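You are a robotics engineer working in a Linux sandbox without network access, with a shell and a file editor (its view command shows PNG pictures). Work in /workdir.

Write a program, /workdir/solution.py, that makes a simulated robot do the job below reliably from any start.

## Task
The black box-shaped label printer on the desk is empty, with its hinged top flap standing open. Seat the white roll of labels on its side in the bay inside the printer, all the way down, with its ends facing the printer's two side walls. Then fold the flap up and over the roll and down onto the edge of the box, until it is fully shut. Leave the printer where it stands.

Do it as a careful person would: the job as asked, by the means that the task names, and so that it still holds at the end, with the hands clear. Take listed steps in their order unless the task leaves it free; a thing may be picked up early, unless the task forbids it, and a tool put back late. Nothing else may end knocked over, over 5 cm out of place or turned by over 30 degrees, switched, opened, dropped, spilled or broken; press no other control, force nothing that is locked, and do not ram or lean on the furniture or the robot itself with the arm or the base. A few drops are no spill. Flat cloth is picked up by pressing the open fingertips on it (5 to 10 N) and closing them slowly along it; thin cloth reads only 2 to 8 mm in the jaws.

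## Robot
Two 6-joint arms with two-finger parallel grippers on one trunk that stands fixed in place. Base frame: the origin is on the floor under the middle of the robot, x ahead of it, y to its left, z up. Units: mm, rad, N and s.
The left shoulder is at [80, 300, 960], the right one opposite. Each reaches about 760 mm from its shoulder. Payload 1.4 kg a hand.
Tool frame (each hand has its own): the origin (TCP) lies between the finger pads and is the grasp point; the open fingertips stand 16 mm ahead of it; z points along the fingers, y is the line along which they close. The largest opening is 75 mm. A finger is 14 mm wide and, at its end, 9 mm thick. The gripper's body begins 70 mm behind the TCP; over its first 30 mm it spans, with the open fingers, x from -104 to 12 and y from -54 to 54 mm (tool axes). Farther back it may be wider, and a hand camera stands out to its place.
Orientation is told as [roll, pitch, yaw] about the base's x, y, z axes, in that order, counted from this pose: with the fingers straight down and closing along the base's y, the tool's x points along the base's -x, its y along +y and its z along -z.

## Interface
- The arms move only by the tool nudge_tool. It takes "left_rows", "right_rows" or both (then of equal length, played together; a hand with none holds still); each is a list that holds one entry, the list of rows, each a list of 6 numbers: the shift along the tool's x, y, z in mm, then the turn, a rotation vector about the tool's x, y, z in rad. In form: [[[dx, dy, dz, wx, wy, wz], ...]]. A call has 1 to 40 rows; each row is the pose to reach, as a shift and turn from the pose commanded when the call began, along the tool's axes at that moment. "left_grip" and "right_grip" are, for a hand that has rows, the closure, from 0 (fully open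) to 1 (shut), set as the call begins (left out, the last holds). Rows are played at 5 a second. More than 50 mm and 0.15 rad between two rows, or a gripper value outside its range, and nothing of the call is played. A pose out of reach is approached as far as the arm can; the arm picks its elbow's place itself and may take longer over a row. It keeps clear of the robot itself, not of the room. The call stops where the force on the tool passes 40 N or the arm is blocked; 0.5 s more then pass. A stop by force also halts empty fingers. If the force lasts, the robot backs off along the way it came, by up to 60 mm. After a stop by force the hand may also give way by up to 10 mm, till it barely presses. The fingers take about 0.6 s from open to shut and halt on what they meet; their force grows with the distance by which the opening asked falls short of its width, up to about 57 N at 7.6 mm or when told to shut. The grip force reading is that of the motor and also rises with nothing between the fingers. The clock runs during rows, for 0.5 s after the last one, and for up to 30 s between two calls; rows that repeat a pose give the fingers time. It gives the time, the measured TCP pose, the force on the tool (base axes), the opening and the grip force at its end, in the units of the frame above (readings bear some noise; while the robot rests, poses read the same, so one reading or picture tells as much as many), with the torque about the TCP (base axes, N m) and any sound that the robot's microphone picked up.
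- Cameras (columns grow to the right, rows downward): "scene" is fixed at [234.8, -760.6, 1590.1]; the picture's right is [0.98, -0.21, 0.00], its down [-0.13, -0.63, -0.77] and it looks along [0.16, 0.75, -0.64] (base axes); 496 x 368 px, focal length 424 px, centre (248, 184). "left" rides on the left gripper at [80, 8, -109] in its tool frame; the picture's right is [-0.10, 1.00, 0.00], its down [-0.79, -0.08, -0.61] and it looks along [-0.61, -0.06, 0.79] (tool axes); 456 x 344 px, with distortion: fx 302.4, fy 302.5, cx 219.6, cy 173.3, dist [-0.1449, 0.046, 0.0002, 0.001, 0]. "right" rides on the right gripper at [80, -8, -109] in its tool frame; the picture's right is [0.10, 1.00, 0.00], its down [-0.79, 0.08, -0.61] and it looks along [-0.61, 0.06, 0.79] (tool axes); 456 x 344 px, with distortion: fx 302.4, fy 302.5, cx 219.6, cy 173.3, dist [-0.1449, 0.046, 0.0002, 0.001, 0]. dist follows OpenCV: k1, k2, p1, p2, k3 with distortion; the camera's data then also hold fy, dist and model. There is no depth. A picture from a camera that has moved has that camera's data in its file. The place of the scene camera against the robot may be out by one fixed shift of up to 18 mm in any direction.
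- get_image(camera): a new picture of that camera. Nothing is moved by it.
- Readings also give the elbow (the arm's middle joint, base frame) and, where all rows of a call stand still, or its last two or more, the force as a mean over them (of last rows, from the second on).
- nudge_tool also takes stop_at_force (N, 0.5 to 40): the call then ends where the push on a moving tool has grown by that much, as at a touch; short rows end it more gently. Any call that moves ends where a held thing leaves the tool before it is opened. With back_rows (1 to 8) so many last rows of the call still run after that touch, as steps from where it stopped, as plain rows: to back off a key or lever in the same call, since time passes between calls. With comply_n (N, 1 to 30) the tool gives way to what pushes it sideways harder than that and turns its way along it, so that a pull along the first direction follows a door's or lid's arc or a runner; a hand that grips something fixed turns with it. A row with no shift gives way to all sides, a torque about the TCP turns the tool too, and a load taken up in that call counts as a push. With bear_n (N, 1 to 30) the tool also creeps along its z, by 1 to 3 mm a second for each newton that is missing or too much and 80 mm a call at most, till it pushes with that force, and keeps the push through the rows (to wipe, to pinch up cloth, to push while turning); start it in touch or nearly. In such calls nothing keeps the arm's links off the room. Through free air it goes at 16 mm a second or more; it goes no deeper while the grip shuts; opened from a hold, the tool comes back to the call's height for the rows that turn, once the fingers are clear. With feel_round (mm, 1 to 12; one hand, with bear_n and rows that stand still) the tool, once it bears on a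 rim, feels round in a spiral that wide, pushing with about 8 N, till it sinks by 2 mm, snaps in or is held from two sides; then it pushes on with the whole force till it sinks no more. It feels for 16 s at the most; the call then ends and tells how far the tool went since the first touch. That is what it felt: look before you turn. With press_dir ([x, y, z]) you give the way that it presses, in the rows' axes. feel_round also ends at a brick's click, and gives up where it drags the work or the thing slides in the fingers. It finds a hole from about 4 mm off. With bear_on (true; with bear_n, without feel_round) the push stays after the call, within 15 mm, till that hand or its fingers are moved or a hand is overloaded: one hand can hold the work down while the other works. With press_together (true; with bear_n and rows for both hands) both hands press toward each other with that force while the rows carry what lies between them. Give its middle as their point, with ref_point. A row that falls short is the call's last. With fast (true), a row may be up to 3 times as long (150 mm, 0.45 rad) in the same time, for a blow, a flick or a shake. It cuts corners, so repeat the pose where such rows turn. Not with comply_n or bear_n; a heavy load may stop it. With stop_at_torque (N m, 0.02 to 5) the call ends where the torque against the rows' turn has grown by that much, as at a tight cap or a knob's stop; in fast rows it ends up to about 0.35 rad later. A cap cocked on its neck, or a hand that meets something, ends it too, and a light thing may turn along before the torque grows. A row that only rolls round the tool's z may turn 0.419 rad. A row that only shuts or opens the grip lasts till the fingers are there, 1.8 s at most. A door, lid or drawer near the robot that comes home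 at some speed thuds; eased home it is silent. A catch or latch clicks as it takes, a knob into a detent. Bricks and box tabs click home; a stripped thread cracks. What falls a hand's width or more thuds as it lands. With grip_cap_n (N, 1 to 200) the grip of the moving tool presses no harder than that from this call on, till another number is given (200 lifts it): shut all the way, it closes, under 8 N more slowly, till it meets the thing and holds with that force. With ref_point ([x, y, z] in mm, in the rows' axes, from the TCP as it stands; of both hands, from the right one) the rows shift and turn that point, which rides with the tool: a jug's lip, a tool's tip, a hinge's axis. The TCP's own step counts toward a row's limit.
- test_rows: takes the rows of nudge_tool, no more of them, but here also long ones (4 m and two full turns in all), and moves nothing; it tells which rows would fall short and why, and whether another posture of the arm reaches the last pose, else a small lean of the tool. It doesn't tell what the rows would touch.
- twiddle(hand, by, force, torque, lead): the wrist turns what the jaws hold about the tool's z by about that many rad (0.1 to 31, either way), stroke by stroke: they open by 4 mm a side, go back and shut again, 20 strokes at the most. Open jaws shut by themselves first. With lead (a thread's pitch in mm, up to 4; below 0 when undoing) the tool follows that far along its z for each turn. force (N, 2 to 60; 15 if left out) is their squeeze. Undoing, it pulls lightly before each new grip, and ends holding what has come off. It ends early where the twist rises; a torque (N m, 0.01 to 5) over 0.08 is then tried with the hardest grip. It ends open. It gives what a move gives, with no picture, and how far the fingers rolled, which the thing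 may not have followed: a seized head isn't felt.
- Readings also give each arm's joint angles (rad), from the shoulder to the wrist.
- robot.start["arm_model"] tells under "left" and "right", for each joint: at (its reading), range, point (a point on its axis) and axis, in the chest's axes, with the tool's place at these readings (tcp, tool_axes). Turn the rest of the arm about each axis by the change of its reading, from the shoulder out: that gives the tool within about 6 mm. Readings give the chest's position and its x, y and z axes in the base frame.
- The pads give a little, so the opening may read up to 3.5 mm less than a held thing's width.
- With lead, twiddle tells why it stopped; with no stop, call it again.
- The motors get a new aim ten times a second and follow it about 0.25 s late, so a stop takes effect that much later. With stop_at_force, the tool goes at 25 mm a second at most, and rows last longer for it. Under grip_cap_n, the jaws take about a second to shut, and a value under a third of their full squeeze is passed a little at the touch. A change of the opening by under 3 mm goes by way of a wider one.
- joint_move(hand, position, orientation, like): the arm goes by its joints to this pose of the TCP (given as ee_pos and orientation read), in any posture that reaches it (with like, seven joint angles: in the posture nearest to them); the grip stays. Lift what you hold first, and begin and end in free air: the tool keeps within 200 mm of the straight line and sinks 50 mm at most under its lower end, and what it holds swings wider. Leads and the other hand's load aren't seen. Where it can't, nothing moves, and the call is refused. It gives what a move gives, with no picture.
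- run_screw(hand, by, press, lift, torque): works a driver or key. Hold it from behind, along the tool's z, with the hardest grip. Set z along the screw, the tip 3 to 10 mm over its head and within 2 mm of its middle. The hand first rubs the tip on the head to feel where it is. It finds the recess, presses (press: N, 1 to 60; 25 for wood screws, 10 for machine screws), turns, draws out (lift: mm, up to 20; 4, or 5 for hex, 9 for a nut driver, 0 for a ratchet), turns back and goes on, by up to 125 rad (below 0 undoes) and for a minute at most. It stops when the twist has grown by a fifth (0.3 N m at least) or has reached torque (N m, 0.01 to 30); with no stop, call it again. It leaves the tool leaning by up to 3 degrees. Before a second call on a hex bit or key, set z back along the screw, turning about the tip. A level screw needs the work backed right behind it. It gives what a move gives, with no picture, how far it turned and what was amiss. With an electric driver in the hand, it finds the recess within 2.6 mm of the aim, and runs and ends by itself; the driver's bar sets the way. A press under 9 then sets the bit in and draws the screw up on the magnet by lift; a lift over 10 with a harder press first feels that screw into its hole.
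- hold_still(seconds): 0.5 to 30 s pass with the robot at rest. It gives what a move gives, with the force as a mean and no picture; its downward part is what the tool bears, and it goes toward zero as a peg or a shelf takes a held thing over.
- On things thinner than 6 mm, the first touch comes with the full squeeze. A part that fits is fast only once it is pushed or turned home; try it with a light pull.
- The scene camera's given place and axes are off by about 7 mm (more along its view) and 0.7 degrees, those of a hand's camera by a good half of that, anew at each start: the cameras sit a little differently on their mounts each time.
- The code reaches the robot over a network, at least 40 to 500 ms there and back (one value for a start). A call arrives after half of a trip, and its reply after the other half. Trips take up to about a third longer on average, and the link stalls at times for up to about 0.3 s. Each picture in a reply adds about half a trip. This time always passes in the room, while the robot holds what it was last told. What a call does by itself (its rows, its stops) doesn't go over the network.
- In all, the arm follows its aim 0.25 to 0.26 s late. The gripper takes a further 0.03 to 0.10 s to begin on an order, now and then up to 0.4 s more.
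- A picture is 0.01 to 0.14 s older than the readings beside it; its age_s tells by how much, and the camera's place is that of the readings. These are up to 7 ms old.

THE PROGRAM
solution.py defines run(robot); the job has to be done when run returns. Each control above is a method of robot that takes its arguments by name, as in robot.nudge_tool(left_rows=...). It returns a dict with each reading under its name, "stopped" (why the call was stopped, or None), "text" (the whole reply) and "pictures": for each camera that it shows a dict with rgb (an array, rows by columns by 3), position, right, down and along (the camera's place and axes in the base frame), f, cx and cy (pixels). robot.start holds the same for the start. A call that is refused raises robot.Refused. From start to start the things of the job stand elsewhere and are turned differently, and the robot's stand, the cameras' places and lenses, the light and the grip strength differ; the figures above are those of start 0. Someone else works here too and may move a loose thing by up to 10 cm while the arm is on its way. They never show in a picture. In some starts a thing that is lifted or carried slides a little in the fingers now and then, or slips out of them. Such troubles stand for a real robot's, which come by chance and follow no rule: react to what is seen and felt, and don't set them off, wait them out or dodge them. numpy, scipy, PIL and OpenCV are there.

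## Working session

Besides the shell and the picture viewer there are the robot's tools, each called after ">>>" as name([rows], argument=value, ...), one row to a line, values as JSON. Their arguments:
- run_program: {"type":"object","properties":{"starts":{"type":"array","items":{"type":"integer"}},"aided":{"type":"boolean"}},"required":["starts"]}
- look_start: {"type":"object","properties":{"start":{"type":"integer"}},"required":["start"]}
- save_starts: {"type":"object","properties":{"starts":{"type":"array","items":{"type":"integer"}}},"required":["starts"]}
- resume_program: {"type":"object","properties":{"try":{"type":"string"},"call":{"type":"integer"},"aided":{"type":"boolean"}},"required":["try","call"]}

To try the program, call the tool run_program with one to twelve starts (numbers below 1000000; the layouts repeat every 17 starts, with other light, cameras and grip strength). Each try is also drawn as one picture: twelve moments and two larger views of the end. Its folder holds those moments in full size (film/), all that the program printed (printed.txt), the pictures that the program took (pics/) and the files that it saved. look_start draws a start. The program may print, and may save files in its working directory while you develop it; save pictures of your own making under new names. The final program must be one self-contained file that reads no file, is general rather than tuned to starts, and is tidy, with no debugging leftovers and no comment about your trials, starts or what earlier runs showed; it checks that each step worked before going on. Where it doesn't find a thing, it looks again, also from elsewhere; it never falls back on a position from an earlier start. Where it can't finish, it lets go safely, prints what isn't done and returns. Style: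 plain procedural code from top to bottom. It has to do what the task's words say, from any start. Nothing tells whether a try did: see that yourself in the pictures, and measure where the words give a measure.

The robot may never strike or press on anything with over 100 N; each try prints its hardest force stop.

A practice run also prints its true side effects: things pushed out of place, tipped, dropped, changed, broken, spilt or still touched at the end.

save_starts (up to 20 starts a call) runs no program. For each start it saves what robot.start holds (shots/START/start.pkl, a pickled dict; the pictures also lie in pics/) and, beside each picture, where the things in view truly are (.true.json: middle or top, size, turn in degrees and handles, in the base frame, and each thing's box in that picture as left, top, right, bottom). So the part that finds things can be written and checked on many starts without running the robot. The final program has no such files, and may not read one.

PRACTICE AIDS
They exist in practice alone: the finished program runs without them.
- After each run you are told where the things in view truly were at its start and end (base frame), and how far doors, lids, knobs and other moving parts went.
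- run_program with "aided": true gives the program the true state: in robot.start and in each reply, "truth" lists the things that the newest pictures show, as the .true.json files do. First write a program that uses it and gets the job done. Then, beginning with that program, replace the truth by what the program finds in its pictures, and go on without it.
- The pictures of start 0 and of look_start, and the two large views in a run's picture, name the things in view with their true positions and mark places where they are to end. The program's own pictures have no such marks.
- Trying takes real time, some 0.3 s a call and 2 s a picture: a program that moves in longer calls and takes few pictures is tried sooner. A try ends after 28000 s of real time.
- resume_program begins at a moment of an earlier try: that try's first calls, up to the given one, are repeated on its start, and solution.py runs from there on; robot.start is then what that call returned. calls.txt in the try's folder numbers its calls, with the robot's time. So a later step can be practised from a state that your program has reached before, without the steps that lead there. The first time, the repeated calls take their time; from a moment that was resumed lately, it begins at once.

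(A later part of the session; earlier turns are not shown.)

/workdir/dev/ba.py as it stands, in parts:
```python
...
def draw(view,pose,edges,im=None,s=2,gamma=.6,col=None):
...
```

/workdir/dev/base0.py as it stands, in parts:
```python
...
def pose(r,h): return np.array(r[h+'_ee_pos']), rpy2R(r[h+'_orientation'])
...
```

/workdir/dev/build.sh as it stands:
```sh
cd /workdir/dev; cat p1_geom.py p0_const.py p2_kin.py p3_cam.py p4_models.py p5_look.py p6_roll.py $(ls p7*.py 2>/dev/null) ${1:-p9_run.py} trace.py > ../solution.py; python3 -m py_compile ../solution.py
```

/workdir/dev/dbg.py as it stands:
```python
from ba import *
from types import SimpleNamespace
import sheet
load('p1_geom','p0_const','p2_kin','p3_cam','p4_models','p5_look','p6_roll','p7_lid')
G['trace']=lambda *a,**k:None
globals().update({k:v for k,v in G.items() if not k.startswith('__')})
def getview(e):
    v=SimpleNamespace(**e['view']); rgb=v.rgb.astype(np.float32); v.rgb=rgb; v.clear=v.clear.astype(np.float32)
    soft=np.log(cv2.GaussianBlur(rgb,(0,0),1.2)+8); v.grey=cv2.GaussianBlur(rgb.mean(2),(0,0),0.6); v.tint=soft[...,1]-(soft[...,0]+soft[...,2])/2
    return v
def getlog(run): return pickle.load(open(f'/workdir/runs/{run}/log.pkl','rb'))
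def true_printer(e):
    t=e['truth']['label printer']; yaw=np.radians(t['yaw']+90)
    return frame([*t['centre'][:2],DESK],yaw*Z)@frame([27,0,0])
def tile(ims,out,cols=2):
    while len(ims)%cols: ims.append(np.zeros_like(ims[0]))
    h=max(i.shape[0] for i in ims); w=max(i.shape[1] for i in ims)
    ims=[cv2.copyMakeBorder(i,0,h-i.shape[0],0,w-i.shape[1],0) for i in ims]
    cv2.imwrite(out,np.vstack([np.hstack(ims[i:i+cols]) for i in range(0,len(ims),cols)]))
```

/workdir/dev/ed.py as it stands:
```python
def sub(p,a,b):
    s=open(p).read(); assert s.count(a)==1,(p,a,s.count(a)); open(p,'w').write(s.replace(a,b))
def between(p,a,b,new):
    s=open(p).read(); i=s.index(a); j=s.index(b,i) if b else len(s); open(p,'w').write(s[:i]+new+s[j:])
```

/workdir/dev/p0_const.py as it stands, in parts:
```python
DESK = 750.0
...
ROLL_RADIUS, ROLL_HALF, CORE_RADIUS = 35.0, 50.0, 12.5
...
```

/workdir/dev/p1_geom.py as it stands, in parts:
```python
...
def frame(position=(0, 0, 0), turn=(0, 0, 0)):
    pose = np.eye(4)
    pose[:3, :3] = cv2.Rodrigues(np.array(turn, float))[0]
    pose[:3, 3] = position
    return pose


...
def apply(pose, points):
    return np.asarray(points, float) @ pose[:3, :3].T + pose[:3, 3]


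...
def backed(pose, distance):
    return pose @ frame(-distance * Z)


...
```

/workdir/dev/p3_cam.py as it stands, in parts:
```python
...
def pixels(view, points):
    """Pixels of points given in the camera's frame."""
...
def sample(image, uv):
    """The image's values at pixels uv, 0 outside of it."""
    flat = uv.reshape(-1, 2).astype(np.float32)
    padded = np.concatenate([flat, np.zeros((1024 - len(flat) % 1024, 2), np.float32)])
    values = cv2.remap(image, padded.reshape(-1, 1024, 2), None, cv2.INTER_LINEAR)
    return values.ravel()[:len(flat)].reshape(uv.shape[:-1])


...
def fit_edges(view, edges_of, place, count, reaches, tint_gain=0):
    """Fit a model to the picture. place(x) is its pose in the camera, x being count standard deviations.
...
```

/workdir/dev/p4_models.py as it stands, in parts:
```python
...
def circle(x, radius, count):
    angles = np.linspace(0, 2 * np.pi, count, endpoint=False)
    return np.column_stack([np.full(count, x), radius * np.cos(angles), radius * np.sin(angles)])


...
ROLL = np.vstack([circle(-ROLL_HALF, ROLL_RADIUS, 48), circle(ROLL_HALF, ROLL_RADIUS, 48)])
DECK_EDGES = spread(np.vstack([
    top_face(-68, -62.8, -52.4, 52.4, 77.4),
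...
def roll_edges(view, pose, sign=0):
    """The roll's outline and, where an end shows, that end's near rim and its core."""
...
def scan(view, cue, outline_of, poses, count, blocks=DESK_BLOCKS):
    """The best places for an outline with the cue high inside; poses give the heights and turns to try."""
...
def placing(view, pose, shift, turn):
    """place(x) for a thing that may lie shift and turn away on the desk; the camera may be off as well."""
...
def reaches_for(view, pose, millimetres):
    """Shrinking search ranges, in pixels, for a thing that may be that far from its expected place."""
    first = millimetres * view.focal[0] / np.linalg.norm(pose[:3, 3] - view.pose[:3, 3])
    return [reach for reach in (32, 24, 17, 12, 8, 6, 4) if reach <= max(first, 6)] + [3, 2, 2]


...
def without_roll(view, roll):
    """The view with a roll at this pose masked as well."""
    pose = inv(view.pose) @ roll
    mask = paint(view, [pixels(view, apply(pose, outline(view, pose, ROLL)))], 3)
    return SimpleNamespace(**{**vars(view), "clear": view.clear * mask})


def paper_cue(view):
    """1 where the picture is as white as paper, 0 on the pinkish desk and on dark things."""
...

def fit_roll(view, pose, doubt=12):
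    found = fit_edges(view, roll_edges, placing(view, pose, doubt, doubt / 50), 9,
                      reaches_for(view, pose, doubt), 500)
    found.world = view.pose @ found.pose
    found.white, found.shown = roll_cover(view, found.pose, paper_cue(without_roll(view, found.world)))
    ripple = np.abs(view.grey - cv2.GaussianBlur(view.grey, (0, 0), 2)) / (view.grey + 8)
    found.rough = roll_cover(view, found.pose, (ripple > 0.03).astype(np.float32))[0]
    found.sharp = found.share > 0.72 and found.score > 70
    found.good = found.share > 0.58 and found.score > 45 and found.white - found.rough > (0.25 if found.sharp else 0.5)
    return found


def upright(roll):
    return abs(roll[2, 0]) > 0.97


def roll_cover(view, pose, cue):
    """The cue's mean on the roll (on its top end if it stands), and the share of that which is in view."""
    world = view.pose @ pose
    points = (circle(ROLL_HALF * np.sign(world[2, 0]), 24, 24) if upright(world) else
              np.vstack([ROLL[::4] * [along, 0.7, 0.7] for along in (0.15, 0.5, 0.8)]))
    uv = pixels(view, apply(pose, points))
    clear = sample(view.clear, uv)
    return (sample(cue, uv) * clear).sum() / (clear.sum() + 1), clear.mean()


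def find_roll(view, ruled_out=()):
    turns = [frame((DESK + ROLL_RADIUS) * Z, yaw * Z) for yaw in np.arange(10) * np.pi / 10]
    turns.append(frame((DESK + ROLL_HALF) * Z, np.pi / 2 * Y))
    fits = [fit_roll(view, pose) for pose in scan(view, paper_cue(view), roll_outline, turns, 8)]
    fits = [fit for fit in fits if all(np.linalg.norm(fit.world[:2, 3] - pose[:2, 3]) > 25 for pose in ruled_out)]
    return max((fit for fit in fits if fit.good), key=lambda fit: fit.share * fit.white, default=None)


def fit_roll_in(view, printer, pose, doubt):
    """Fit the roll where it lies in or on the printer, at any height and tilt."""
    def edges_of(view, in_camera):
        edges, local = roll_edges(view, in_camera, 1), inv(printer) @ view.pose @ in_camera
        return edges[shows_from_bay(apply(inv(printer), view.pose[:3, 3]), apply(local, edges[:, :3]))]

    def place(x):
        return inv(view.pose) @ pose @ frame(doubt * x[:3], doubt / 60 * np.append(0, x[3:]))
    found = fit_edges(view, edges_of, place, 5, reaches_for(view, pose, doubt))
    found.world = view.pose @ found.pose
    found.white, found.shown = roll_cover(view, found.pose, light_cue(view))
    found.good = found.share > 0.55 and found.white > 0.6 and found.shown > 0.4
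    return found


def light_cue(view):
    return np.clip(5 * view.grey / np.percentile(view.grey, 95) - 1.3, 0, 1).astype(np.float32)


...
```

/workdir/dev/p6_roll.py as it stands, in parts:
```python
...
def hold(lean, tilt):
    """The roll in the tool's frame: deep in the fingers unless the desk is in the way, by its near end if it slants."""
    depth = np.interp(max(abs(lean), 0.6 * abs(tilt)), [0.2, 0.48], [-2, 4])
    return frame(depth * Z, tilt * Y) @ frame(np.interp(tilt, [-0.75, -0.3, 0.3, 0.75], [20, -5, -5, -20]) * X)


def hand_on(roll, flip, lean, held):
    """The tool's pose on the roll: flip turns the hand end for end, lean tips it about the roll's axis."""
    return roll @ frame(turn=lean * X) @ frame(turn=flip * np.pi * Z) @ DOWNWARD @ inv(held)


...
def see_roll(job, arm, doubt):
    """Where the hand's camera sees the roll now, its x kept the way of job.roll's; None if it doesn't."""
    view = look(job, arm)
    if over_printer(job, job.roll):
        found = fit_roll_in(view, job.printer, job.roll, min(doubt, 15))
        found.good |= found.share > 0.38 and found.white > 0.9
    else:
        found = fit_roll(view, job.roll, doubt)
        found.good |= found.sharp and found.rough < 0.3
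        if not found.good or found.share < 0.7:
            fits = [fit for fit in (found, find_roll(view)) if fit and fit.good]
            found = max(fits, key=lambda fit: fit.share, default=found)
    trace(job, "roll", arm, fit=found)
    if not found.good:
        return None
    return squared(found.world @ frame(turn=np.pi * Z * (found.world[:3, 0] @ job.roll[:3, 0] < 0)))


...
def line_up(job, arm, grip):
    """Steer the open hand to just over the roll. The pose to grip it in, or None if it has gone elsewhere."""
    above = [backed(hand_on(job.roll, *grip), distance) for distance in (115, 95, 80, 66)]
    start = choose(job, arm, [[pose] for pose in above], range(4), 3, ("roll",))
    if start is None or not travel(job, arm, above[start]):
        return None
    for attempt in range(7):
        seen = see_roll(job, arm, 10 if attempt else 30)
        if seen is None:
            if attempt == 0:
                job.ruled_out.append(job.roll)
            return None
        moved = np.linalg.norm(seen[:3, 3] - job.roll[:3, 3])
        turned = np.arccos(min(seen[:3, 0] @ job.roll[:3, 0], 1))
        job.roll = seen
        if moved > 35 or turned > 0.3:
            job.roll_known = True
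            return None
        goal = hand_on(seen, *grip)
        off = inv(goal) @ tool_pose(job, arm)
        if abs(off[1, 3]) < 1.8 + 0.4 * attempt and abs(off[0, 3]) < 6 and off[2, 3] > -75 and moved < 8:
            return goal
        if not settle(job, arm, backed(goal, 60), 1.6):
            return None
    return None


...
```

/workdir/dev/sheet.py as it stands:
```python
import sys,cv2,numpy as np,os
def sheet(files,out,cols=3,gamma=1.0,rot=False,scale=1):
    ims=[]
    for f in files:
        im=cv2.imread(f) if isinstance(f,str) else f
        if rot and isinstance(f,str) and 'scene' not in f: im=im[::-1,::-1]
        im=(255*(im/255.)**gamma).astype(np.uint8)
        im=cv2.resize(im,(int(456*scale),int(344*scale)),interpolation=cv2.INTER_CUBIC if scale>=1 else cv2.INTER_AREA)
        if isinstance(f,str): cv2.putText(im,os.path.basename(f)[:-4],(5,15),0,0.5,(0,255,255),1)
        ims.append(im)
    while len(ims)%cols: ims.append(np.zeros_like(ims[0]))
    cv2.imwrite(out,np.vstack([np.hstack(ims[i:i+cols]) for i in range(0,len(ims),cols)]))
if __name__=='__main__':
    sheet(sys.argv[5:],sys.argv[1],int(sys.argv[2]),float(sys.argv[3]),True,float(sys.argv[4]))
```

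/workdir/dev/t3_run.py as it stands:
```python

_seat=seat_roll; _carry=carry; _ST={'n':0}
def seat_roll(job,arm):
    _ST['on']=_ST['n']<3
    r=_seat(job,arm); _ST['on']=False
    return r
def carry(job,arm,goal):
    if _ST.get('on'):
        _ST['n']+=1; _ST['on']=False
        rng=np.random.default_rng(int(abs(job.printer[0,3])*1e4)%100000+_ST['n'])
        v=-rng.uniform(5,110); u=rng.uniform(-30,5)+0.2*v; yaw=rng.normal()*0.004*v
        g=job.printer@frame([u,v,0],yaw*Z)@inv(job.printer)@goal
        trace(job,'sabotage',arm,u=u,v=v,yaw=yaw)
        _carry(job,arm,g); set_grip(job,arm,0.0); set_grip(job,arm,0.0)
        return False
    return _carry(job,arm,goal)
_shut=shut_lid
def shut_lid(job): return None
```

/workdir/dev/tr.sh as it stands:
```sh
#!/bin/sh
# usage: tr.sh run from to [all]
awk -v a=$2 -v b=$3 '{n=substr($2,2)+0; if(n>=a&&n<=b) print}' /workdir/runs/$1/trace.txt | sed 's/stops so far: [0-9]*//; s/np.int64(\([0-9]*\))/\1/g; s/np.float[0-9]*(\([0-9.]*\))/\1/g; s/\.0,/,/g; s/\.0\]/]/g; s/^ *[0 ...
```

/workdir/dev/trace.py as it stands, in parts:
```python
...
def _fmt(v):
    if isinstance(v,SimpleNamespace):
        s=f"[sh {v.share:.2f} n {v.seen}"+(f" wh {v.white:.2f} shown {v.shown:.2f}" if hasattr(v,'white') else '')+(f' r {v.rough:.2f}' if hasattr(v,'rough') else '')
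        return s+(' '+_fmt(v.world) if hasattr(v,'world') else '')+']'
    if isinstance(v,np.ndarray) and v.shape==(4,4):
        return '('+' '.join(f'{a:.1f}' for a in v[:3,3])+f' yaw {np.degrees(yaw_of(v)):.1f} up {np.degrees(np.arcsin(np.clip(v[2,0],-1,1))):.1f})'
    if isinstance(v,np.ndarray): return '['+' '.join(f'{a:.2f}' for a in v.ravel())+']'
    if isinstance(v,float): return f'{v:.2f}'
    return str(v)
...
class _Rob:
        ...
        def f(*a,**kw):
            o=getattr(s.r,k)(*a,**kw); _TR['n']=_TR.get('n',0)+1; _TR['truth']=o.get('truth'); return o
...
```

```bash
cd /workdir/dev; python3 - <<'E'
from ed import *
between('p4_models.py','def fit_roll(view','def find_roll(','''def upright(roll):
    return abs(roll[2, 0]) > 0.97


def cover(view, pose, cue, points=ROLL_INSIDE):
    """The cue's mean at those of the roll's points that are in view."""
    uv = pixels(view, apply(pose, points))
    clear = sample(view.clear, uv)
    return (sample(cue.astype(np.float32), uv) * clear).sum() / (clear.sum() + 1)


def fit_roll(view, pose, doubt=12):
    """Fit the roll on the desk. To count, it must be white and smooth: all over, or on top if it stands on end."""
    found = fit_edges(view, roll_edges, placing(view, pose, doubt, doubt / 50), 9, reaches_for(view, pose, doubt), 500)
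    found.world = view.pose @ found.pose
    ripple = np.abs(view.grey - cv2.GaussianBlur(view.grey, (0, 0), 2)) > 0.03 * (view.grey + 8)
    paper = paper_cue(without_roll(view, found.world)) - ripple
    found.white, found.rough = cover(view, found.pose, paper), cover(view, found.pose, ripple)
    top = cover(view, found.pose, paper, circle(ROLL_HALF * np.sign(found.world[2, 0]), 24, 24))
    found.sharp = found.share > 0.72 and found.score > 70
    found.good = (found.share > 0.58 and found.score > 45 and found.white > 0.5
                  or found.sharp and (found.white > 0.25 or upright(found.world) and top > 0.8))
    return found


''')
sub('p4_models.py','DECK_EDGES = spread','ROLL_INSIDE = np.vstack([ROLL[::4] * [along, 0.7, 0.7] for along in (0.15, 0.5, 0.8)])\nDECK_EDGES = spread')
sub('p4_models.py','''    found.white, found.shown = roll_cover(view, found.pose, light_cue(view))
    found.good = found.share > 0.55 and found.white > 0.6 and found.shown > 0.4
''','''    found.white = cover(view, found.pose, light_cue(view))
    shown = sample(view.clear, pixels(view, apply(found.pose, ROLL_INSIDE))).mean()
    found.good = found.share > 0.55 and found.white > 0.6 and shown > 0.4
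''')
sub('trace.py',' shown {v.shown:.2f}','')
E
python3 - <<'E'
from plan_test import *
for run,idx in (('015_start41',(30,31,32,34,35,36)),('014_start22',(18,19,20)),('013_start6',(5,6)),('014_start19',(5,6,15,39)),('014_start25',(5,6))):
    L=getlog(run)
    for i in idx:
        e=L[i]; v=getview(e); f=find_roll(v); T=e['truth'].get('label roll')
        print(run,i,e['hand'],T and T['centre'],f and ('sh %.2f sc %.0f wh %.2f r %.2f'%(f.share,f.score,f.white,f.rough),f.world[:3,3].round()))
E
```

```text
015_start41 30 scene [517.0, -28.0, 800.0] ('sh 0.83 sc 110 wh 0.22 r 0.39', array([515., -23., 796.]))
015_start41 31 right [517.0, -28.0, 800.0] ('sh 0.81 sc 106 wh 0.37 r 0.08', array([518., -19., 799.]))
015_start41 32 right [517.0, -28.0, 800.0] ('sh 0.90 sc 99 wh 0.35 r 0.04', array([519., -17., 802.]))
015_start41 34 scene [517.0, -28.0, 800.0] ('sh 0.84 sc 112 wh 0.22 r 0.39', array([515., -23., 796.]))
015_start41 35 right [517.0, -28.0, 800.0] ('sh 0.83 sc 109 wh 0.29 r 0.09', array([516., -20., 798.]))
015_start41 36 right [517.0, -28.0, 800.0] None
014_start22 18 scene [465.0, 21.0, 800.0] ('sh 0.86 sc 114 wh 0.54 r 0.38', array([469.,  23., 797.]))
014_start22 19 right [465.0, 21.0, 800.0] ('sh 0.83 sc 104 wh 0.86 r 0.07', array([472.,  26., 800.]))
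014_start22 20 right [465.0, 21.0, 800.0] None
013_start6 5 scene [493.0, -19.0, 785.0] ('sh 0.90 sc 83 wh 0.79 r 0.00', array([509., -18., 781.]))
013_start6 6 scene [493.0, -19.0, 785.0] ('sh 0.89 sc 82 wh 0.79 r 0.00', array([490., -24., 780.]))
014_start19 5 scene [423.0, -141.0, 785.0] None
014_start19 6 scene [423.0, -141.0, 785.0] None
014_start19 15 scene [358.0, -237.0, 785.0] None
014_start19 39 scene [429.0, -37.0, 801.0] None
014_start25 5 scene [492.0, -188.0, 785.0] ('sh 0.84 sc 112 wh 0.83 r 0.09', array([ 489., -167.,  781.]))
014_start25 6 scene [492.0, -188.0, 785.0] ('sh 0.85 sc 114 wh 0.84 r 0.08', array([ 487., -183.,  782.]))
```

```bash
cd /workdir; sh dev/build.sh
```

```text
(no output)
```

>>> run_program(starts=[7,8,11,12,14,15,37,44], aided=true)

```text
start 7: the program ran to its end; ended at 244 s after 93 calls; force stops 0; side effects: none; picture: runs/016_start7/film.png
truly, at the start (base frame, mm): label roll middle [437.0, -133.0, 785.0], turned -127.0 degrees; label printer roll bay top [535.0, 130.0, 758.0], turned -90.0 degrees; label printer lid middle [643.0, 130.0, 906.0], turned to 100.0 degrees (shut 0.0, open 100.0); label printer middle [508.0, 130.0, 787.0], turned -90.0 degrees; label feed button middle [418.0, 102.0, 790.0], slid to -0.0 (shut 0.0, open 2.0); middle desk drawer middle [500.0, 225.0, 654.0], slid to 0.0 (shut 0.0, open 320.0); right desk drawer middle [500.0, -404.0, 654.0], slid to 0.0 (shut 0.0, open 320.0); whiteboard eraser middle [710.0, 175.0, 764.0], turned -66.0 degrees; notebook middle [720.0, -410.0, 756.0], turned -99.0 degrees; mouse middle [760.0, 290.0, 766.0], turned -90.0 degrees; rubber stamp middle [650.0, -550.0, 789.0], turned -55.0 degrees; label printer cord middle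 [682.0, 79.0, 760.0]; stapler arm middle [766.0, -211.0, 791.0], turned to -0.0 degrees (shut 0.0, open 9.0); stapler middle [765.0, -210.0, 766.0], turned -62.0 degrees; right mouse button middle [790.0, 277.0, 767.0], slid to -0.0 (shut 0.0, open 1.0); mug middle [720.0, -20.0, 797.0], turned -120.0 degrees
truly, at the end (base frame, mm): label roll middle [540.0, 129.0, 793.0], turned -90.0 degrees; label printer lid middle [512.0, 130.0, 857.0], turned to -0.0 degrees (shut 0.0, open 100.0); label feed button middle [418.0, 102.0, 790.0], slid to -0.0 (shut 0.0, open 2.0); label printer middle [508.0, 130.0, 787.0], turned -90.0 degrees; middle desk drawer middle [500.0, 225.0, 654.0], slid to 0.0 (shut 0.0, open 320.0); right desk drawer middle [500.0, -404.0, 654.0], slid to 0.0 (shut 0.0, open 320.0)
truly, parts that move: label printer lid turns from 0 (shut) to 100 (open) degrees: 100 at the start, -0 to 100 on the way, -0 at the end; label feed button slides from 0 (shut) to 2 (open) mm: -0 at the start, -0 to -0 on the way, -0 at the end; middle desk drawer slides from 0 (shut) to 320 (open) mm: 0 at the start, 0 to 0 on the way, 0 at the end; right desk drawer slides from 0 (shut) to 320 (open) mm: 0 at the start, 0 to 0 on the way, 0 at the end; stapler arm turns from 0 (shut) to 9 (open) degrees: -0 at the start, -0 to -0 on the way, -0 at the end; right mouse button slides from 0 (shut) to 1 (open) mm: -0 at the start, -0 to -0 on the way, -0 at the end; left mouse button slides from 0 (shut) to 1 (open) mm: -0 at the start, -0 to -0 on the way, -0 at the end; number pad plus key slides from 0 (shut) to 2 (open) mm: -0 at the start, -0 to -0 on the way, -0 at the end
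Done: the roll is seated and the lid is shut.

start 8: the program ran to its end; ended at 327 s after 116 calls; force stops 0; side effects: none; picture: runs/016_start8/film.png
truly, at the start (base frame, mm): label roll middle [492.0, -188.0, 785.0], turned 88.0 degrees; label printer roll bay top [535.0, 130.0, 758.0], turned -90.0 degrees; label printer lid middle [643.0, 130.0, 906.0], turned to 100.0 degrees (shut 0.0, open 100.0); label printer middle [508.0, 130.0, 787.0], turned -90.0 degrees; label feed button middle [418.0, 102.0, 790.0], slid to -0.0 (shut 0.0, open 2.0); middle desk drawer middle [500.0, 225.0, 654.0], slid to 0.0 (shut 0.0, open 320.0); right desk drawer middle [500.0, -404.0, 654.0], slid to 0.0 (shut 0.0, open 320.0); whiteboard eraser middle [710.0, 175.0, 764.0], turned -66.0 degrees; notebook middle [720.0, -410.0, 756.0], turned -99.0 degrees; rubber stamp middle [650.0, -550.0, 789.0], turned -55.0 degrees; label printer cord middle [682.0, 79.0, 760.0]; stapler arm middle [766.0, -211.0, 791.0], turned to -0.0 degrees (shut 0.0, open 9.0); stapler middle [765.0, -210.0, 766.0], turned -62.0 degrees; left arrow key middle [724.0, 565.0, 761.0], slid to -0.0 (shut 0.0, open 2.0); mug middle [720.0, -20.0, 797.0], turned -120.0 degrees
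truly, at the end (base frame, mm): label roll middle [533.0, 128.0, 793.0], turned 89.0 degrees; label printer lid middle [512.0, 130.0, 857.0], turned to -0.0 degrees (shut 0.0, open 100.0); label feed button middle [418.0, 102.0, 790.0], slid to -0.0 (shut 0.0, open 2.0); label printer middle [508.0, 130.0, 787.0], turned -90.0 degrees; right desk drawer middle [500.0, -404.0, 654.0], slid to 0.0 (shut 0.0, open 320.0); middle desk drawer middle [500.0, 225.0, 654.0], slid to 0.0 (shut 0.0, open 320.0)
truly, parts that move: label printer lid turns from 0 (shut) to 100 (open) degrees: 100 at the start, -0 to 100 on the way, -0 at the end; label feed button slides from 0 (shut) to 2 (open) mm: -0 at the start, -0 to -0 on the way, -0 at the end; middle desk drawer slides from 0 (shut) to 320 (open) mm: 0 at the start, 0 to 0 on the way, 0 at the end; right desk drawer slides from 0 (shut) to 320 (open) mm: 0 at the start, 0 to 0 on the way, 0 at the end; stapler arm turns from 0 (shut) to 9 (open) degrees: -0 at the start, -0 to -0 on the way, -0 at the end; left arrow key slides from 0 (shut) to 2 (open) mm: -0 at the start, -0 to -0 on the way, -0 at the end; right mouse button slides from 0 (shut) to 1 (open) mm: -0 at the start, -0 to -0 on the way, -0 at the end; left mouse button slides from 0 (shut) to 1 (open) mm: -0 at the start, -0 to -0 on the way, -0 at the end
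Done: the roll is seated and the lid is shut.

start 11: the program ran to its end; ended at 260 s after 93 calls; force stops 0; side effects: none; picture: runs/016_start11/film.png
truly, at the start (base frame, mm): label roll middle [470.0, -133.0, 785.0], turned 146.0 degrees; label printer roll bay top [585.0, 130.0, 758.0], turned -90.0 degrees; label printer lid middle [693.0, 130.0, 906.0], turned to 100.0 degrees (shut 0.0, open 100.0); label feed button middle [468.0, 102.0, 790.0], slid to -0.0 (shut 0.0, open 2.0); label printer middle [558.0, 130.0, 787.0], turned -90.0 degrees; middle desk drawer middle [550.0, 225.0, 654.0], slid to 0.0 (shut 0.0, open 320.0); right desk drawer middle [550.0, -404.0, 654.0], slid to 0.0 (shut 0.0, open 320.0); whiteboard eraser middle [760.0, 175.0, 764.0], turned -66.0 degrees; rubber stamp middle [700.0, -550.0, 789.0], turned -55.0 degrees; notebook middle [770.0, -410.0, 756.0], turned -99.0 degrees; label printer cord middle [732.0, 79.0, 760.0]; stapler arm middle [816.0, -211.0, 791.0], turned to -0.0 degrees (shut 0.0, open 9.0); stapler middle [815.0, -210.0, 766.0], turned -62.0 degrees
truly, at the end (base frame, mm): label roll middle [588.0, 127.0, 793.0], turned -90.0 degrees; label printer lid middle [562.0, 130.0, 857.0], turned to -0.0 degrees (shut 0.0, open 100.0); label feed button middle [468.0, 102.0, 790.0], slid to -0.0 (shut 0.0, open 2.0); label printer middle [558.0, 130.0, 787.0], turned -90.0 degrees; right desk drawer middle [550.0, -404.0, 654.0], slid to 0.0 (shut 0.0, open 320.0); middle desk drawer middle [550.0, 225.0, 654.0], slid to 0.0 (shut 0.0, open 320.0)
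truly, parts that move: label printer lid turns from 0 (shut) to 100 (open) degrees: 100 at the start, -0 to 100 on the way, -0 at the end; label feed button slides from 0 (shut) to 2 (open) mm: -0 at the start, -0 to -0 on the way, -0 at the end; middle desk drawer slides from 0 (shut) to 320 (open) mm: 0 at the start, 0 to 0 on the way, 0 at the end; right desk drawer slides from 0 (shut) to 320 (open) mm: 0 at the start, 0 to 0 on the way, 0 at the end; stapler arm turns from 0 (shut) to 9 (open) degrees: -0 at the start, -0 to -0 on the way, -0 at the end; right mouse button slides from 0 (shut) to 1 (open) mm: -0 at the start, -0 to -0 on the way, -0 at the end; left mouse button slides from 0 (shut) to 1 (open) mm: -0 at the start, -0 to -0 on the way, -0 at the end
Done: the roll is seated and the lid is shut.

start 12: the program ran to its end; ended at 202 s after 76 calls; force stops 0; side effects: none; picture: runs/016_start12/film.png
truly, at the start (base frame, mm): label roll middle [438.0, -136.0, 785.0], turned 79.0 degrees; label printer lid middle [643.0, 180.0, 906.0], turned to 100.0 degrees (shut 0.0, open 100.0); label feed button middle [418.0, 152.0, 790.0], slid to -0.0 (shut 0.0, open 2.0); label printer middle [508.0, 180.0, 787.0], turned -90.0 degrees; middle desk drawer middle [500.0, 275.0, 654.0], slid to 0.0 (shut 0.0, open 320.0); right desk drawer middle [500.0, -354.0, 654.0], slid to 0.0 (shut 0.0, open 320.0); whiteboard eraser middle [710.0, 225.0, 764.0], turned -66.0 degrees; notebook middle [720.0, -360.0, 756.0], turned -99.0 degrees; label printer cord middle [682.0, 129.0, 760.0]; mouse middle [760.0, 340.0, 766.0], turned -90.0 degrees; stapler arm middle [766.0, -161.0, 791.0], turned to -0.0 degrees (shut 0.0,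 open 9.0); ink pad middle [675.0, -600.0, 758.0], turned -90.0 degrees; stapler middle [765.0, -160.0, 766.0], turned -62.0 degrees; mug middle [720.0, 30.0, 797.0], turned -120.0 degrees
truly, at the end (base frame, mm): label roll middle [539.0, 181.0, 793.0], turned 90.0 degrees; label printer lid middle [512.0, 180.0, 857.0], turned to -0.0 degrees (shut 0.0, open 100.0); label feed button middle [418.0, 152.0, 790.0], slid to -0.0 (shut 0.0, open 2.0); label printer middle [508.0, 180.0, 787.0], turned -90.0 degrees; right desk drawer middle [500.0, -354.0, 654.0], slid to 0.0 (shut 0.0, open 320.0); middle desk drawer middle [500.0, 275.0, 654.0], slid to 0.0 (shut 0.0, open 320.0)
truly, parts that move: label printer lid turns from 0 (shut) to 100 (open) degrees: 100 at the start, -0 to 100 on the way, -0 at the end; label feed button slides from 0 (shut) to 2 (open) mm: -0 at the start, -0 to -0 on the way, -0 at the end; middle desk drawer slides from 0 (shut) to 320 (open) mm: 0 at the start, 0 to 0 on the way, 0 at the end; right desk drawer slides from 0 (shut) to 320 (open) mm: 0 at the start, 0 to 0 on the way, 0 at the end; stapler arm turns from 0 (shut) to 9 (open) degrees: -0 at the start, -0 to -0 on the way, -0 at the end; right mouse button slides from 0 (shut) to 1 (open) mm: -0 at the start, -0 to -0 on the way, -0 at the end; number pad plus key slides from 0 (shut) to 2 (open) mm: -0 at the start, -0 to -0 on the way, -0 at the end; number pad clear key slides from 0 (shut) to 2 (open) mm: -0 at the start, -0 to -0 on the way, -0 at the end
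Done: the roll is seated and the lid is shut.

start 14: the program ran to its end; ended at 203 s after 70 calls; force stops 0; side effects: none; picture: runs/016_start14/film.png
truly, at the start (base frame, mm): label roll middle [455.0, -95.0, 785.0], turned 40.0 degrees; label printer roll bay top [585.0, 130.0, 758.0], turned -90.0 degrees; label printer lid middle [693.0, 130.0, 906.0], turned to 100.0 degrees (shut 0.0, open 100.0); label feed button middle [468.0, 102.0, 790.0], slid to -0.0 (shut 0.0, open 2.0); label printer middle [558.0, 130.0, 787.0], turned -90.0 degrees; middle desk drawer middle [550.0, 225.0, 654.0], slid to 0.0 (shut 0.0, open 320.0); right desk drawer middle [550.0, -404.0, 654.0], slid to 0.0 (shut 0.0, open 320.0); whiteboard eraser middle [760.0, 175.0, 764.0], turned -66.0 degrees; rubber stamp middle [700.0, -550.0, 789.0], turned -55.0 degrees; notebook middle [770.0, -410.0, 756.0], turned -99.0 degrees; label printer cord middle [732.0, 79.0, 760.0]; stapler arm middle [816.0, -211.0, 791.0], turned to -0.0 degrees (shut 0.0, open 9.0)
truly, at the end (base frame, mm): label roll middle [588.0, 129.0, 793.0], turned 90.0 degrees; label printer lid middle [562.0, 130.0, 857.0], turned to -0.0 degrees (shut 0.0, open 100.0); label feed button middle [468.0, 102.0, 790.0], slid to -0.0 (shut 0.0, open 2.0); label printer middle [558.0, 130.0, 787.0], turned -90.0 degrees; middle desk drawer middle [550.0, 225.0, 654.0], slid to 0.0 (shut 0.0, open 320.0); right desk drawer middle [550.0, -404.0, 654.0], slid to 0.0 (shut 0.0, open 320.0)
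truly, parts that move: label printer lid turns from 0 (shut) to 100 (open) degrees: 100 at the start, -0 to 100 on the way, -0 at the end; label feed button slides from 0 (shut) to 2 (open) mm: -0 at the start, -0 to -0 on the way, -0 at the end; middle desk drawer slides from 0 (shut) to 320 (open) mm: 0 at the start, 0 to 0 on the way, 0 at the end; right desk drawer slides from 0 (shut) to 320 (open) mm: 0 at the start, 0 to 0 on the way, 0 at the end; stapler arm turns from 0 (shut) to 9 (open) degrees: -0 at the start, -0 to -0 on the way, -0 at the end; right mouse button slides from 0 (shut) to 1 (open) mm: -0 at the start, -0 to -0 on the way, -0 at the end; left mouse button slides from 0 (shut) to 1 (open) mm: -0 at the start, -0 to -0 on the way, -0 at the end; number pad clear key slides from 0 (shut) to 2 (open) mm: -0 at the start, -0 to -0 on the way, -0 at the end
Done: the roll is seated and the lid is shut.

start 15: the program ran to its end; ended at 189 s after 69 calls; force stops 0; side effects: none; picture: runs/016_start15/film.png
truly, at the start (base frame, mm): label roll middle [430.0, -148.0, 785.0], turned -107.0 degrees; label printer roll bay top [535.0, 130.0, 758.0], turned -90.0 degrees; label printer lid middle [643.0, 130.0, 906.0], turned to 100.0 degrees (shut 0.0, open 100.0); label printer middle [508.0, 130.0, 787.0], turned -90.0 degrees; label feed button middle [418.0, 102.0, 790.0], slid to -0.0 (shut 0.0, open 2.0); middle desk drawer middle [500.0, 225.0, 654.0], slid to 0.0 (shut 0.0, open 320.0); right desk drawer middle [500.0, -404.0, 654.0], slid to 0.0 (shut 0.0, open 320.0); whiteboard eraser middle [710.0, 175.0, 764.0], turned -66.0 degrees; notebook middle [720.0, -410.0, 756.0], turned -99.0 degrees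; rubber stamp middle [650.0, -550.0, 789.0], turned -55.0 degrees; mouse middle [760.0, 290.0, 766.0], turned -90.0 degrees; number pad clear key middle [724.0, 441.0, 761.0], slid to -0.0 (shut 0.0, open 2.0); label printer cord middle [682.0, 79.0, 760.0]; number pad plus key middle [744.0, 412.0, 761.0], slid to -0.0 (shut 0.0, open 2.0); stapler arm middle [766.0, -211.0, 791.0], turned to -0.0 degrees (shut 0.0, open 9.0); number pad dot key middle [744.0, 431.0, 761.0], slid to -0.0 (shut 0.0, open 2.0)
truly, at the end (base frame, mm): label roll middle [539.0, 130.0, 793.0], turned -90.0 degrees; label printer lid middle [512.0, 130.0, 857.0], turned to -0.0 degrees (shut 0.0, open 100.0); label feed button middle [418.0, 102.0, 790.0], slid to -0.0 (shut 0.0, open 2.0); label printer middle [508.0, 130.0, 787.0], turned -90.0 degrees; right desk drawer middle [500.0, -404.0, 654.0], slid to 0.0 (shut 0.0, open 320.0); middle desk drawer middle [500.0, 225.0, 654.0], slid to 0.0 (shut 0.0, open 320.0)
truly, parts that move: label printer lid turns from 0 (shut) to 100 (open) degrees: 100 at the start, -0 to 100 on the way, -0 at the end; label feed button slides from 0 (shut) to 2 (open) mm: -0 at the start, -0 to -0 on the way, -0 at the end; middle desk drawer slides from 0 (shut) to 320 (open) mm: 0 at the start, 0 to 0 on the way, 0 at the end; right desk drawer slides from 0 (shut) to 320 (open) mm: 0 at the start, 0 to 0 on the way, 0 at the end; number pad clear key slides from 0 (shut) to 2 (open) mm: -0 at the start, -0 to -0 on the way, -0 at the end; number pad plus key slides from 0 (shut) to 2 (open) mm: -0 at the start, -0 to -0 on the way, -0 at the end; stapler arm turns from 0 (shut) to 9 (open) degrees: -0 at the start, -0 to -0 on the way,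 -0 at the end; number pad dot key slides from 0 (shut) to 2 (open) mm: -0 at the start, -0 to -0 on the way, -0 at the end
Done: the roll is seated and the lid is shut.

start 37: the program ran to its end; ended at 481 s after 169 calls; force stops 0; side effects: none; picture: runs/016_start37/film.png
truly, at the start (base frame, mm): label roll middle [546.0, -181.0, 785.0], turned -61.0 degrees; label printer roll bay top [535.0, 80.0, 758.0], turned -90.0 degrees; label printer lid middle [643.0, 80.0, 906.0], turned to 100.0 degrees (shut 0.0, open 100.0); label printer middle [508.0, 80.0, 787.0], turned -90.0 degrees; middle desk drawer middle [500.0, 175.0, 654.0], slid to 0.0 (shut 0.0, open 320.0); right desk drawer middle [500.0, -454.0, 654.0], slid to 0.0 (shut 0.0, open 320.0); mouse middle [760.0, 240.0, 766.0], turned -90.0 degrees; whiteboard eraser middle [710.0, 125.0, 764.0], turned -66.0 degrees; stapler arm middle [766.0, -261.0, 791.0], turned to -0.0 degrees (shut 0.0, open 9.0); notebook middle [720.0, -460.0, 756.0], turned -99.0 degrees; stapler middle [765.0, -260.0, 766.0], turned -62.0 degrees; rubber stamp middle [650.0, -600.0, 789.0], turned -55.0 degrees; left mouse button middle [790.0, 253.0, 767.0], slid to -0.0 (shut 0.0, open 1.0); label printer cord middle [682.0, 29.0, 760.0]; mug middle [720.0, -70.0, 797.0], turned -120.0 degrees; right mouse button middle [790.0, 227.0, 767.0], slid to -0.0 (shut 0.0, open 1.0)
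truly, at the end (base frame, mm): label roll middle [533.0, 80.0, 793.0], turned -90.0 degrees; label printer lid middle [512.0, 80.0, 857.0], turned to -0.0 degrees (shut 0.0, open 100.0); label feed button middle [418.0, 52.0, 790.0], slid to -0.0 (shut 0.0, open 2.0); label printer middle [508.0, 80.0, 787.0], turned -90.0 degrees; right desk drawer middle [500.0, -454.0, 654.0], slid to 0.0 (shut 0.0, open 320.0); middle desk drawer middle [500.0, 175.0, 654.0], slid to 0.0 (shut 0.0, open 320.0)
truly, parts that move: label printer lid turns from 0 (shut) to 100 (open) degrees: 100 at the start, -0 to 100 on the way, -0 at the end; middle desk drawer slides from 0 (shut) to 320 (open) mm: 0 at the start, 0 to 0 on the way, 0 at the end; right desk drawer slides from 0 (shut) to 320 (open) mm: 0 at the start, 0 to 0 on the way, 0 at the end; stapler arm turns from 0 (shut) to 9 (open) degrees: -0 at the start, -0 to -0 on the way, -0 at the end; left mouse button slides from 0 (shut) to 1 (open) mm: -0 at the start, -0 to -0 on the way, -0 at the end; right mouse button slides from 0 (shut) to 1 (open) mm: -0 at the start, -0 to -0 on the way, -0 at the end; label feed button slides from 0 (shut) to 2 (open) mm: -0 at the start, -0 to -0 on the way, -0 at the end; number pad plus key slides from 0 (shut) to 2 (open) mm: -0 at the start, -0 to -0 on the way, -0 at the end
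Done: the roll is seated and the lid is shut.

start 44: the program ran to its end; ended at 252 s after 100 calls; force stops 0; side effects: none; picture: runs/016_start44/film.png
truly, at the start (base frame, mm): label roll middle [421.0, -234.0, 785.0], turned -157.0 degrees; label printer lid middle [643.0, 80.0, 906.0], turned to 100.0 degrees (shut 0.0, open 100.0); label printer middle [508.0, 80.0, 787.0], turned -90.0 degrees; middle desk drawer middle [500.0, 175.0, 654.0], slid to 0.0 (shut 0.0, open 320.0); right desk drawer middle [500.0, -454.0, 654.0], slid to 0.0 (shut 0.0, open 320.0); mouse middle [760.0, 240.0, 766.0], turned -90.0 degrees; whiteboard eraser middle [710.0, 125.0, 764.0], turned -66.0 degrees; notebook middle [720.0, -460.0, 756.0], turned -99.0 degrees; stapler arm middle [766.0, -261.0, 791.0], turned to -0.0 degrees (shut 0.0, open 9.0); stapler middle [765.0, -260.0, 766.0], turned -62.0 degrees; rubber stamp middle [650.0, -600.0, 789.0], turned -55.0 degrees; label printer cord middle [682.0, 29.0, 760.0]; left mouse button middle [790.0, 253.0, 767.0], slid to -0.0 (shut 0.0, open 1.0); right mouse button middle [790.0, 227.0, 767.0], slid to -0.0 (shut 0.0, open 1.0); mug middle [720.0, -70.0, 797.0], turned -120.0 degrees
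truly, at the end (base frame, mm): label roll middle [538.0, 80.0, 793.0], turned -90.0 degrees; label printer lid middle [512.0, 80.0, 857.0], turned to -0.0 degrees (shut 0.0, open 100.0); label feed button middle [418.0, 52.0, 790.0], slid to -0.0 (shut 0.0, open 2.0); label printer middle [508.0, 80.0, 787.0], turned -90.0 degrees; right desk drawer middle [500.0, -454.0, 654.0], slid to 0.0 (shut 0.0, open 320.0); middle desk drawer middle [500.0, 175.0, 654.0], slid to 0.0 (shut 0.0, open 320.0)
truly, parts that move: label printer lid turns from 0 (shut) to 100 (open) degrees: 100 at the start, -0 to 100 on the way, -0 at the end; middle desk drawer slides from 0 (shut) to 320 (open) mm: 0 at the start, 0 to 0 on the way, 0 at the end; right desk drawer slides from 0 (shut) to 320 (open) mm: 0 at the start, 0 to 0 on the way, 0 at the end; stapler arm turns from 0 (shut) to 9 (open) degrees: -0 at the start, -0 to -0 on the way, -0 at the end; left mouse button slides from 0 (shut) to 1 (open) mm: -0 at the start, -0 to -0 on the way, -0 at the end; right mouse button slides from 0 (shut) to 1 (open) mm: -0 at the start, -0 to -0 on the way, -0 at the end; label feed button slides from 0 (shut) to 2 (open) mm: -0 at the start, -0 to -0 on the way, -0 at the end; number pad plus key slides from 0 (shut) to 2 (open) mm: -0 at the start, -0 to -0 on the way, -0 at the end
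Done: the roll is seated and the lid is shut.
```

```bash
cd /workdir; cp solution.py dev/sol_016.bak; python3 dev/dg.py '016*' | sed 's/\(R- \)\{4,\}/R-... /g; s/#[0-9]*planl //g'
```

```text
016_start11: mount0.79 P.85 P.86 P.74 P.81 P.83 R.87 #21stager Rr.69 Rr.73 #31Hr0.63(-4,-0,0°) #34carryr Rl.78 Rl.78 #50Hl0.69(-6,-4,-0°) P.83 #54carryl B.64(-6,3.9,117) B.59(1,1.5,105) B.57(1,0.7,103) B.69(0,-0.5,86) P.79 I.94 #74pulll #78llag46 #82L37.5/.85 #83pressl #86l!heard: click #92L0/.78
016_start12: mount0.69 mount0.66 mount0.79 P.85 P.84 P.75 P.80 P.85 R.88 Rl.75 Rl.75 #36Hl0.72(-2,4,0°) P.84 #40carryl B.80(-5,-0.7,121) B.78(3,-1.2,104) B.79(-1,0.1,85) P.89 I.96 #57pulll #61llag56 #65L40/.87 #66pressl #69l!heard: click #75L0/.78
016_start14: P.87 P.86 P.83 P.88 P.84 R.83 Rl.66 Rl.72 #28Hl0.71(-5,-1,0°) P.84 #32carryl B.74(-6,3.7,120) B.62(-1,1.1,99) B.59(2,0.5,92) B.57(2,-0.1,82) P.80 I.88 #51pulll #55llag48 #59L40/.84 #60pressl #63l!heard: click #69L0/.75
016_start15: mount0.78 P.84 P.85 P.83 P.86 P.86 R.85 Rl.87 Rl.84 #29Hl0.78(-6,4,0°) P.90 #33carryl B.74(-7,-1.0,117) B.67(-2,0.9,102) B.69(-1,1.9,83) P.83 I.98 #50pulll #54llag50 #58L37.5/.87 #59pressl #62l!heard: click #68L0/.82
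016_start37: P.81 P.87 P.81 P.83 P.85 R.86 #21stager Rr.81 Rr.84 #29Hr0.80(-6,1,0°) #32carryr Rl.54 R- R- P.81 I- R-... R.74 Rl.55 R- R- P.81 I- R-... R.74 #99stager Rr.79 Rr.80 #106Hr0.79(-5,-2,0°) #109carryr Rl.73 Rl.72 P.85 #129carryl #130llag48 B.76(-5,-0.8,122) B.74(0,2.4,103) B.77(-0,0.4,103) B.77(-2,0.0,82) P.82 I.75 #150pulll #154llag57 #158L40/.84 #159pressl #162l!heard: click #163llag46 #168L0/.79
016_start44: P.88 P.88 P.78 P.82 P.86 R.76 Rl.75 Rl.85 #26stager Rr.85 Rr.79 #36Hr0.86(-5,-2,-0°) #39carryr Rl.79 Rl.78 P.83 #59carryl B.61(-8,2.2,122) B.53(-0,2.4,103) B.54(0,0.5,101) B.55(-1,1.2,85) P.85 I.95 #81pulll #85llag47 #89L37.5/.76 #90pressl #93l!heard: click #99L0/.74
016_start7: mount0.77 P.88 P.87 P.81 P.88 P.83 R.86 Rl.79 Rl.10 R.92 #27stager Rr.86 Rr.81 #34Hr0.82(-6,-0,-0°) #37carryr Rl.70 Rl.77 #53Hl0.70(-4,-7,-0°) P.83 #57carryl B.63(-5,2.9,127) B.59(0,1.2,103) B.60(0,1.6,88) P.86 I.94 #74pulll #78llag51 #82L37.5/.84 #83pressl #86l!heard: click #92L0/.83
016_start8: mount0.73 mount0.56 mount0.7 P.87 P.84 P.85 P.87 P.82 R.86 #27stager Rr.78 Rr.81 #35Hr0.88(-5,1,-0°) #37r!stopped in row 9 (right hand): the held thing left the tool; the comma R.86 #43stager Rr.83 Rr.80 #53Hr0.86(-5,-2,-0°) #57swingr #58carryr #60Hr0.80(-5,2,-2°) Rl.74 Rl.79 P.80 #80carryl B.64(-6,1.0,127) B.55(2,1.2,101) B.58(0,-0.5,88) P.85 I.89 #97pulll #101llag46 #105L40/.88 #106pressl #109l!heard: click #115L0/.83
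```

```bash
cd /workdir/dev; ./tr.sh 016_start37 33 52 | cut -c1-150; python3 - <<'E'
from dbg import *
L=getlog('016_start37')
idx=[i for i,e in enumerate(L) if 38<=e['n']<=52][:3]
ims=[]
for i in idx:
    e=L[i]; v=getview(e); T=e['truth'].get('label roll')
    f=fit_roll(v,frame(np.array(T['centre']),np.radians(T['yaw'])*Z),12); print(i,'sh %.2f sc %.0f wh %.2f r %.2f'%(f.share,f.score,f.white,f.rough),f.world[:3,3].round())
    ims.append(draw(v,f.pose,roll_edges(v,f.pose),s=1,gamma=1))
tile(ims,'/tmp/a.png',3)
E
```

```text
#35 look r pic11 TRUE roll [436, -122, 808] -150.0 0 prn [508, 80, 787] -90.0 lid 100.0
#35 held r fit=[sh 0.79 n 88] held=(-5.5 0.1 0.2 yaw -0.4 up -0.0)
#43 look l pic12 TRUE roll [437, -127, 785] -151.0 9 prn [508, 80, 787] -90.0 lid 100.0
#43 roll l fit=[sh 0.54 n 119 wh 0.97 r 0.00 (438.1 -135.9 784.6 yaw -150.2 up 0.2)]
#45 look - pic13 TRUE roll [437, -127, 785] -151.0 9 prn [508, 80, 787] -90.0 lid 100.0
#45 roll - fit=None
#47 look r pic14 TRUE roll [437, -127, 785] -151.0 9 prn [508, 80, 787] -90.0 lid 100.0
#47 roll - fit=None
#50 look l pic15 TRUE roll [437, -127, 785] -151.0 9 prn [508, 80, 787] -90.0 lid 100.0
#50 printer - fit=[sh 0.81 n 212 (529.9 74.8 747.3 yaw -0.5 up -0.8)]
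#50 inside - fit=None rel=None
12 sh 0.72 sc 55 wh 0.97 r 0.00 [ 436. -136.  786.]
13 sh 0.74 sc 100 wh 0.85 r 0.13 [ 436. -131.  780.]
14 sh 0.73 sc 97 wh 0.77 r 0.07 [ 437. -127.  781.]
```

View /tmp/a.png

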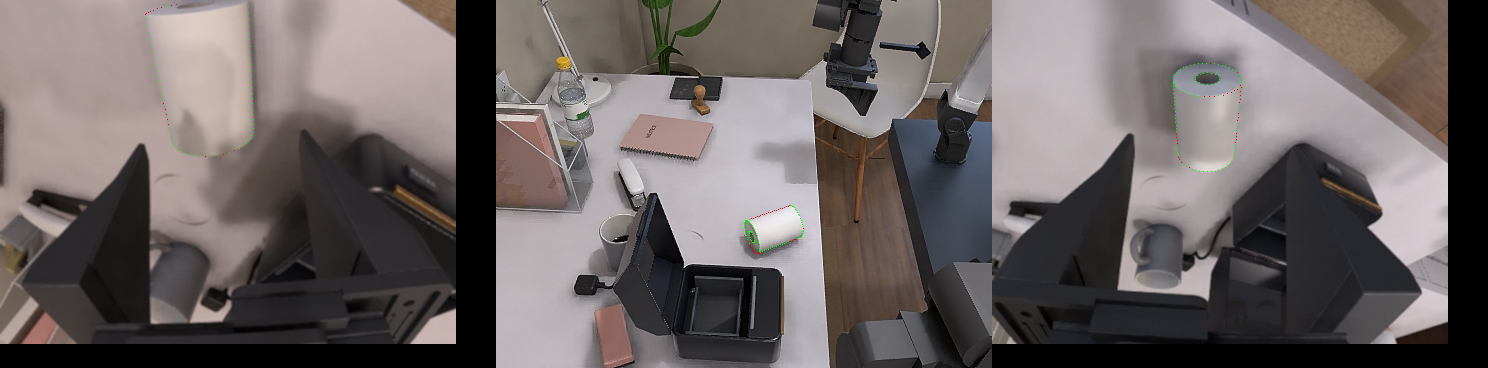

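```bash
cd /workdir/dev; python3 - <<'E'
from ed import *
sub('p6_roll.py','''    above = [backed(hand_on(job.roll, *grip), distance) for distance in (115, 95, 80, 66)]
''','''    above = [hand_on(job.roll, *grip) @ frame([x, 0, -z]) for x, z in ((30, 115), (18, 95), (0, 95), (0, 80), (0, 66))]
''')
sub('p6_roll.py','range(4), 3, ("roll",))','range(len(above)), 3, ("roll",))')
sub('p6_roll.py','found.good |= found.sharp and found.rough < 0.3','found.good |= found.sharp and found.rough < 0.3 or found.share > 0.48 and found.white > 0.85')
sub('p4_models.py','if all(np.linalg.norm(fit.world[:2, 3] - pose[:2, 3]) > 25 for pose in ruled_out)]','if sum(np.linalg.norm(fit.world[:2, 3] - pose[:2, 3]) < 25 for pose in ruled_out) < 2]')
E
python3 - <<'E'
from dbg import *
L=getlog('014_start19'); ims=[]
for i in (5,):
    e=L[i]; v=getview(e); T=e['truth'].get('label roll')
    turns = [frame((DESK + ROLL_RADIUS) * Z, yaw * Z) for yaw in np.arange(10) * np.pi / 10]
    for p in scan(v,paper_cue(v),roll_outline,turns,8):
        f=fit_roll(v,p); print(p[:3,3].round(),'sh %.2f sc %.0f wh %.2f r %.2f'%(f.share,f.score,f.white,f.rough),f.world[:3,3].round())
    f=fit_roll(v,frame(np.array(T['centre']),np.radians(T['yaw'])*Z),12); print(T['centre'],'sh %.2f sc %.0f wh %.2f r %.2f'%(f.share,f.score,f.white,f.rough),f.world[:3,3].round())
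    ims.append(draw(v,f.pose,roll_edges(v,f.pose),s=1,gamma=1)); ims.append(cv2.cvtColor((255*paper_cue(v)*v.clear).astype(np.uint8),8))
tile(ims,'/tmp/a.png',2)
E
```

```text
[295. 475. 785.] sh 0.43 sc 50 wh 0.55 r 0.30 [306. 481. 796.]
[ 765. -135.  785.] sh 0.54 sc 71 wh -0.14 r 0.66 [ 762. -136.  782.]
[785.  95. 785.] sh 0.36 sc 48 wh -0.09 r 0.54 [783.  90. 782.]
[255. 135. 785.] sh 0.62 sc 14 wh 0.52 r 0.18 [259. 135. 785.]
[765.  95. 785.] sh 0.52 sc 69 wh -0.09 r 0.47 [757.  85. 785.]
[295. 445. 785.] sh 0.40 sc 53 wh 0.53 r 0.28 [305. 446. 786.]
[315. 605. 785.] sh 0.40 sc 34 wh 0.59 r 0.29 [316. 597. 776.]
[815. 135. 785.] sh 0.39 sc 51 wh 0.24 r 0.30 [819. 132. 781.]
[423.0, -141.0, 785.0] sh 0.00 sc 0 wh 0.00 r 0.00 [ 423. -141.  785.]
```

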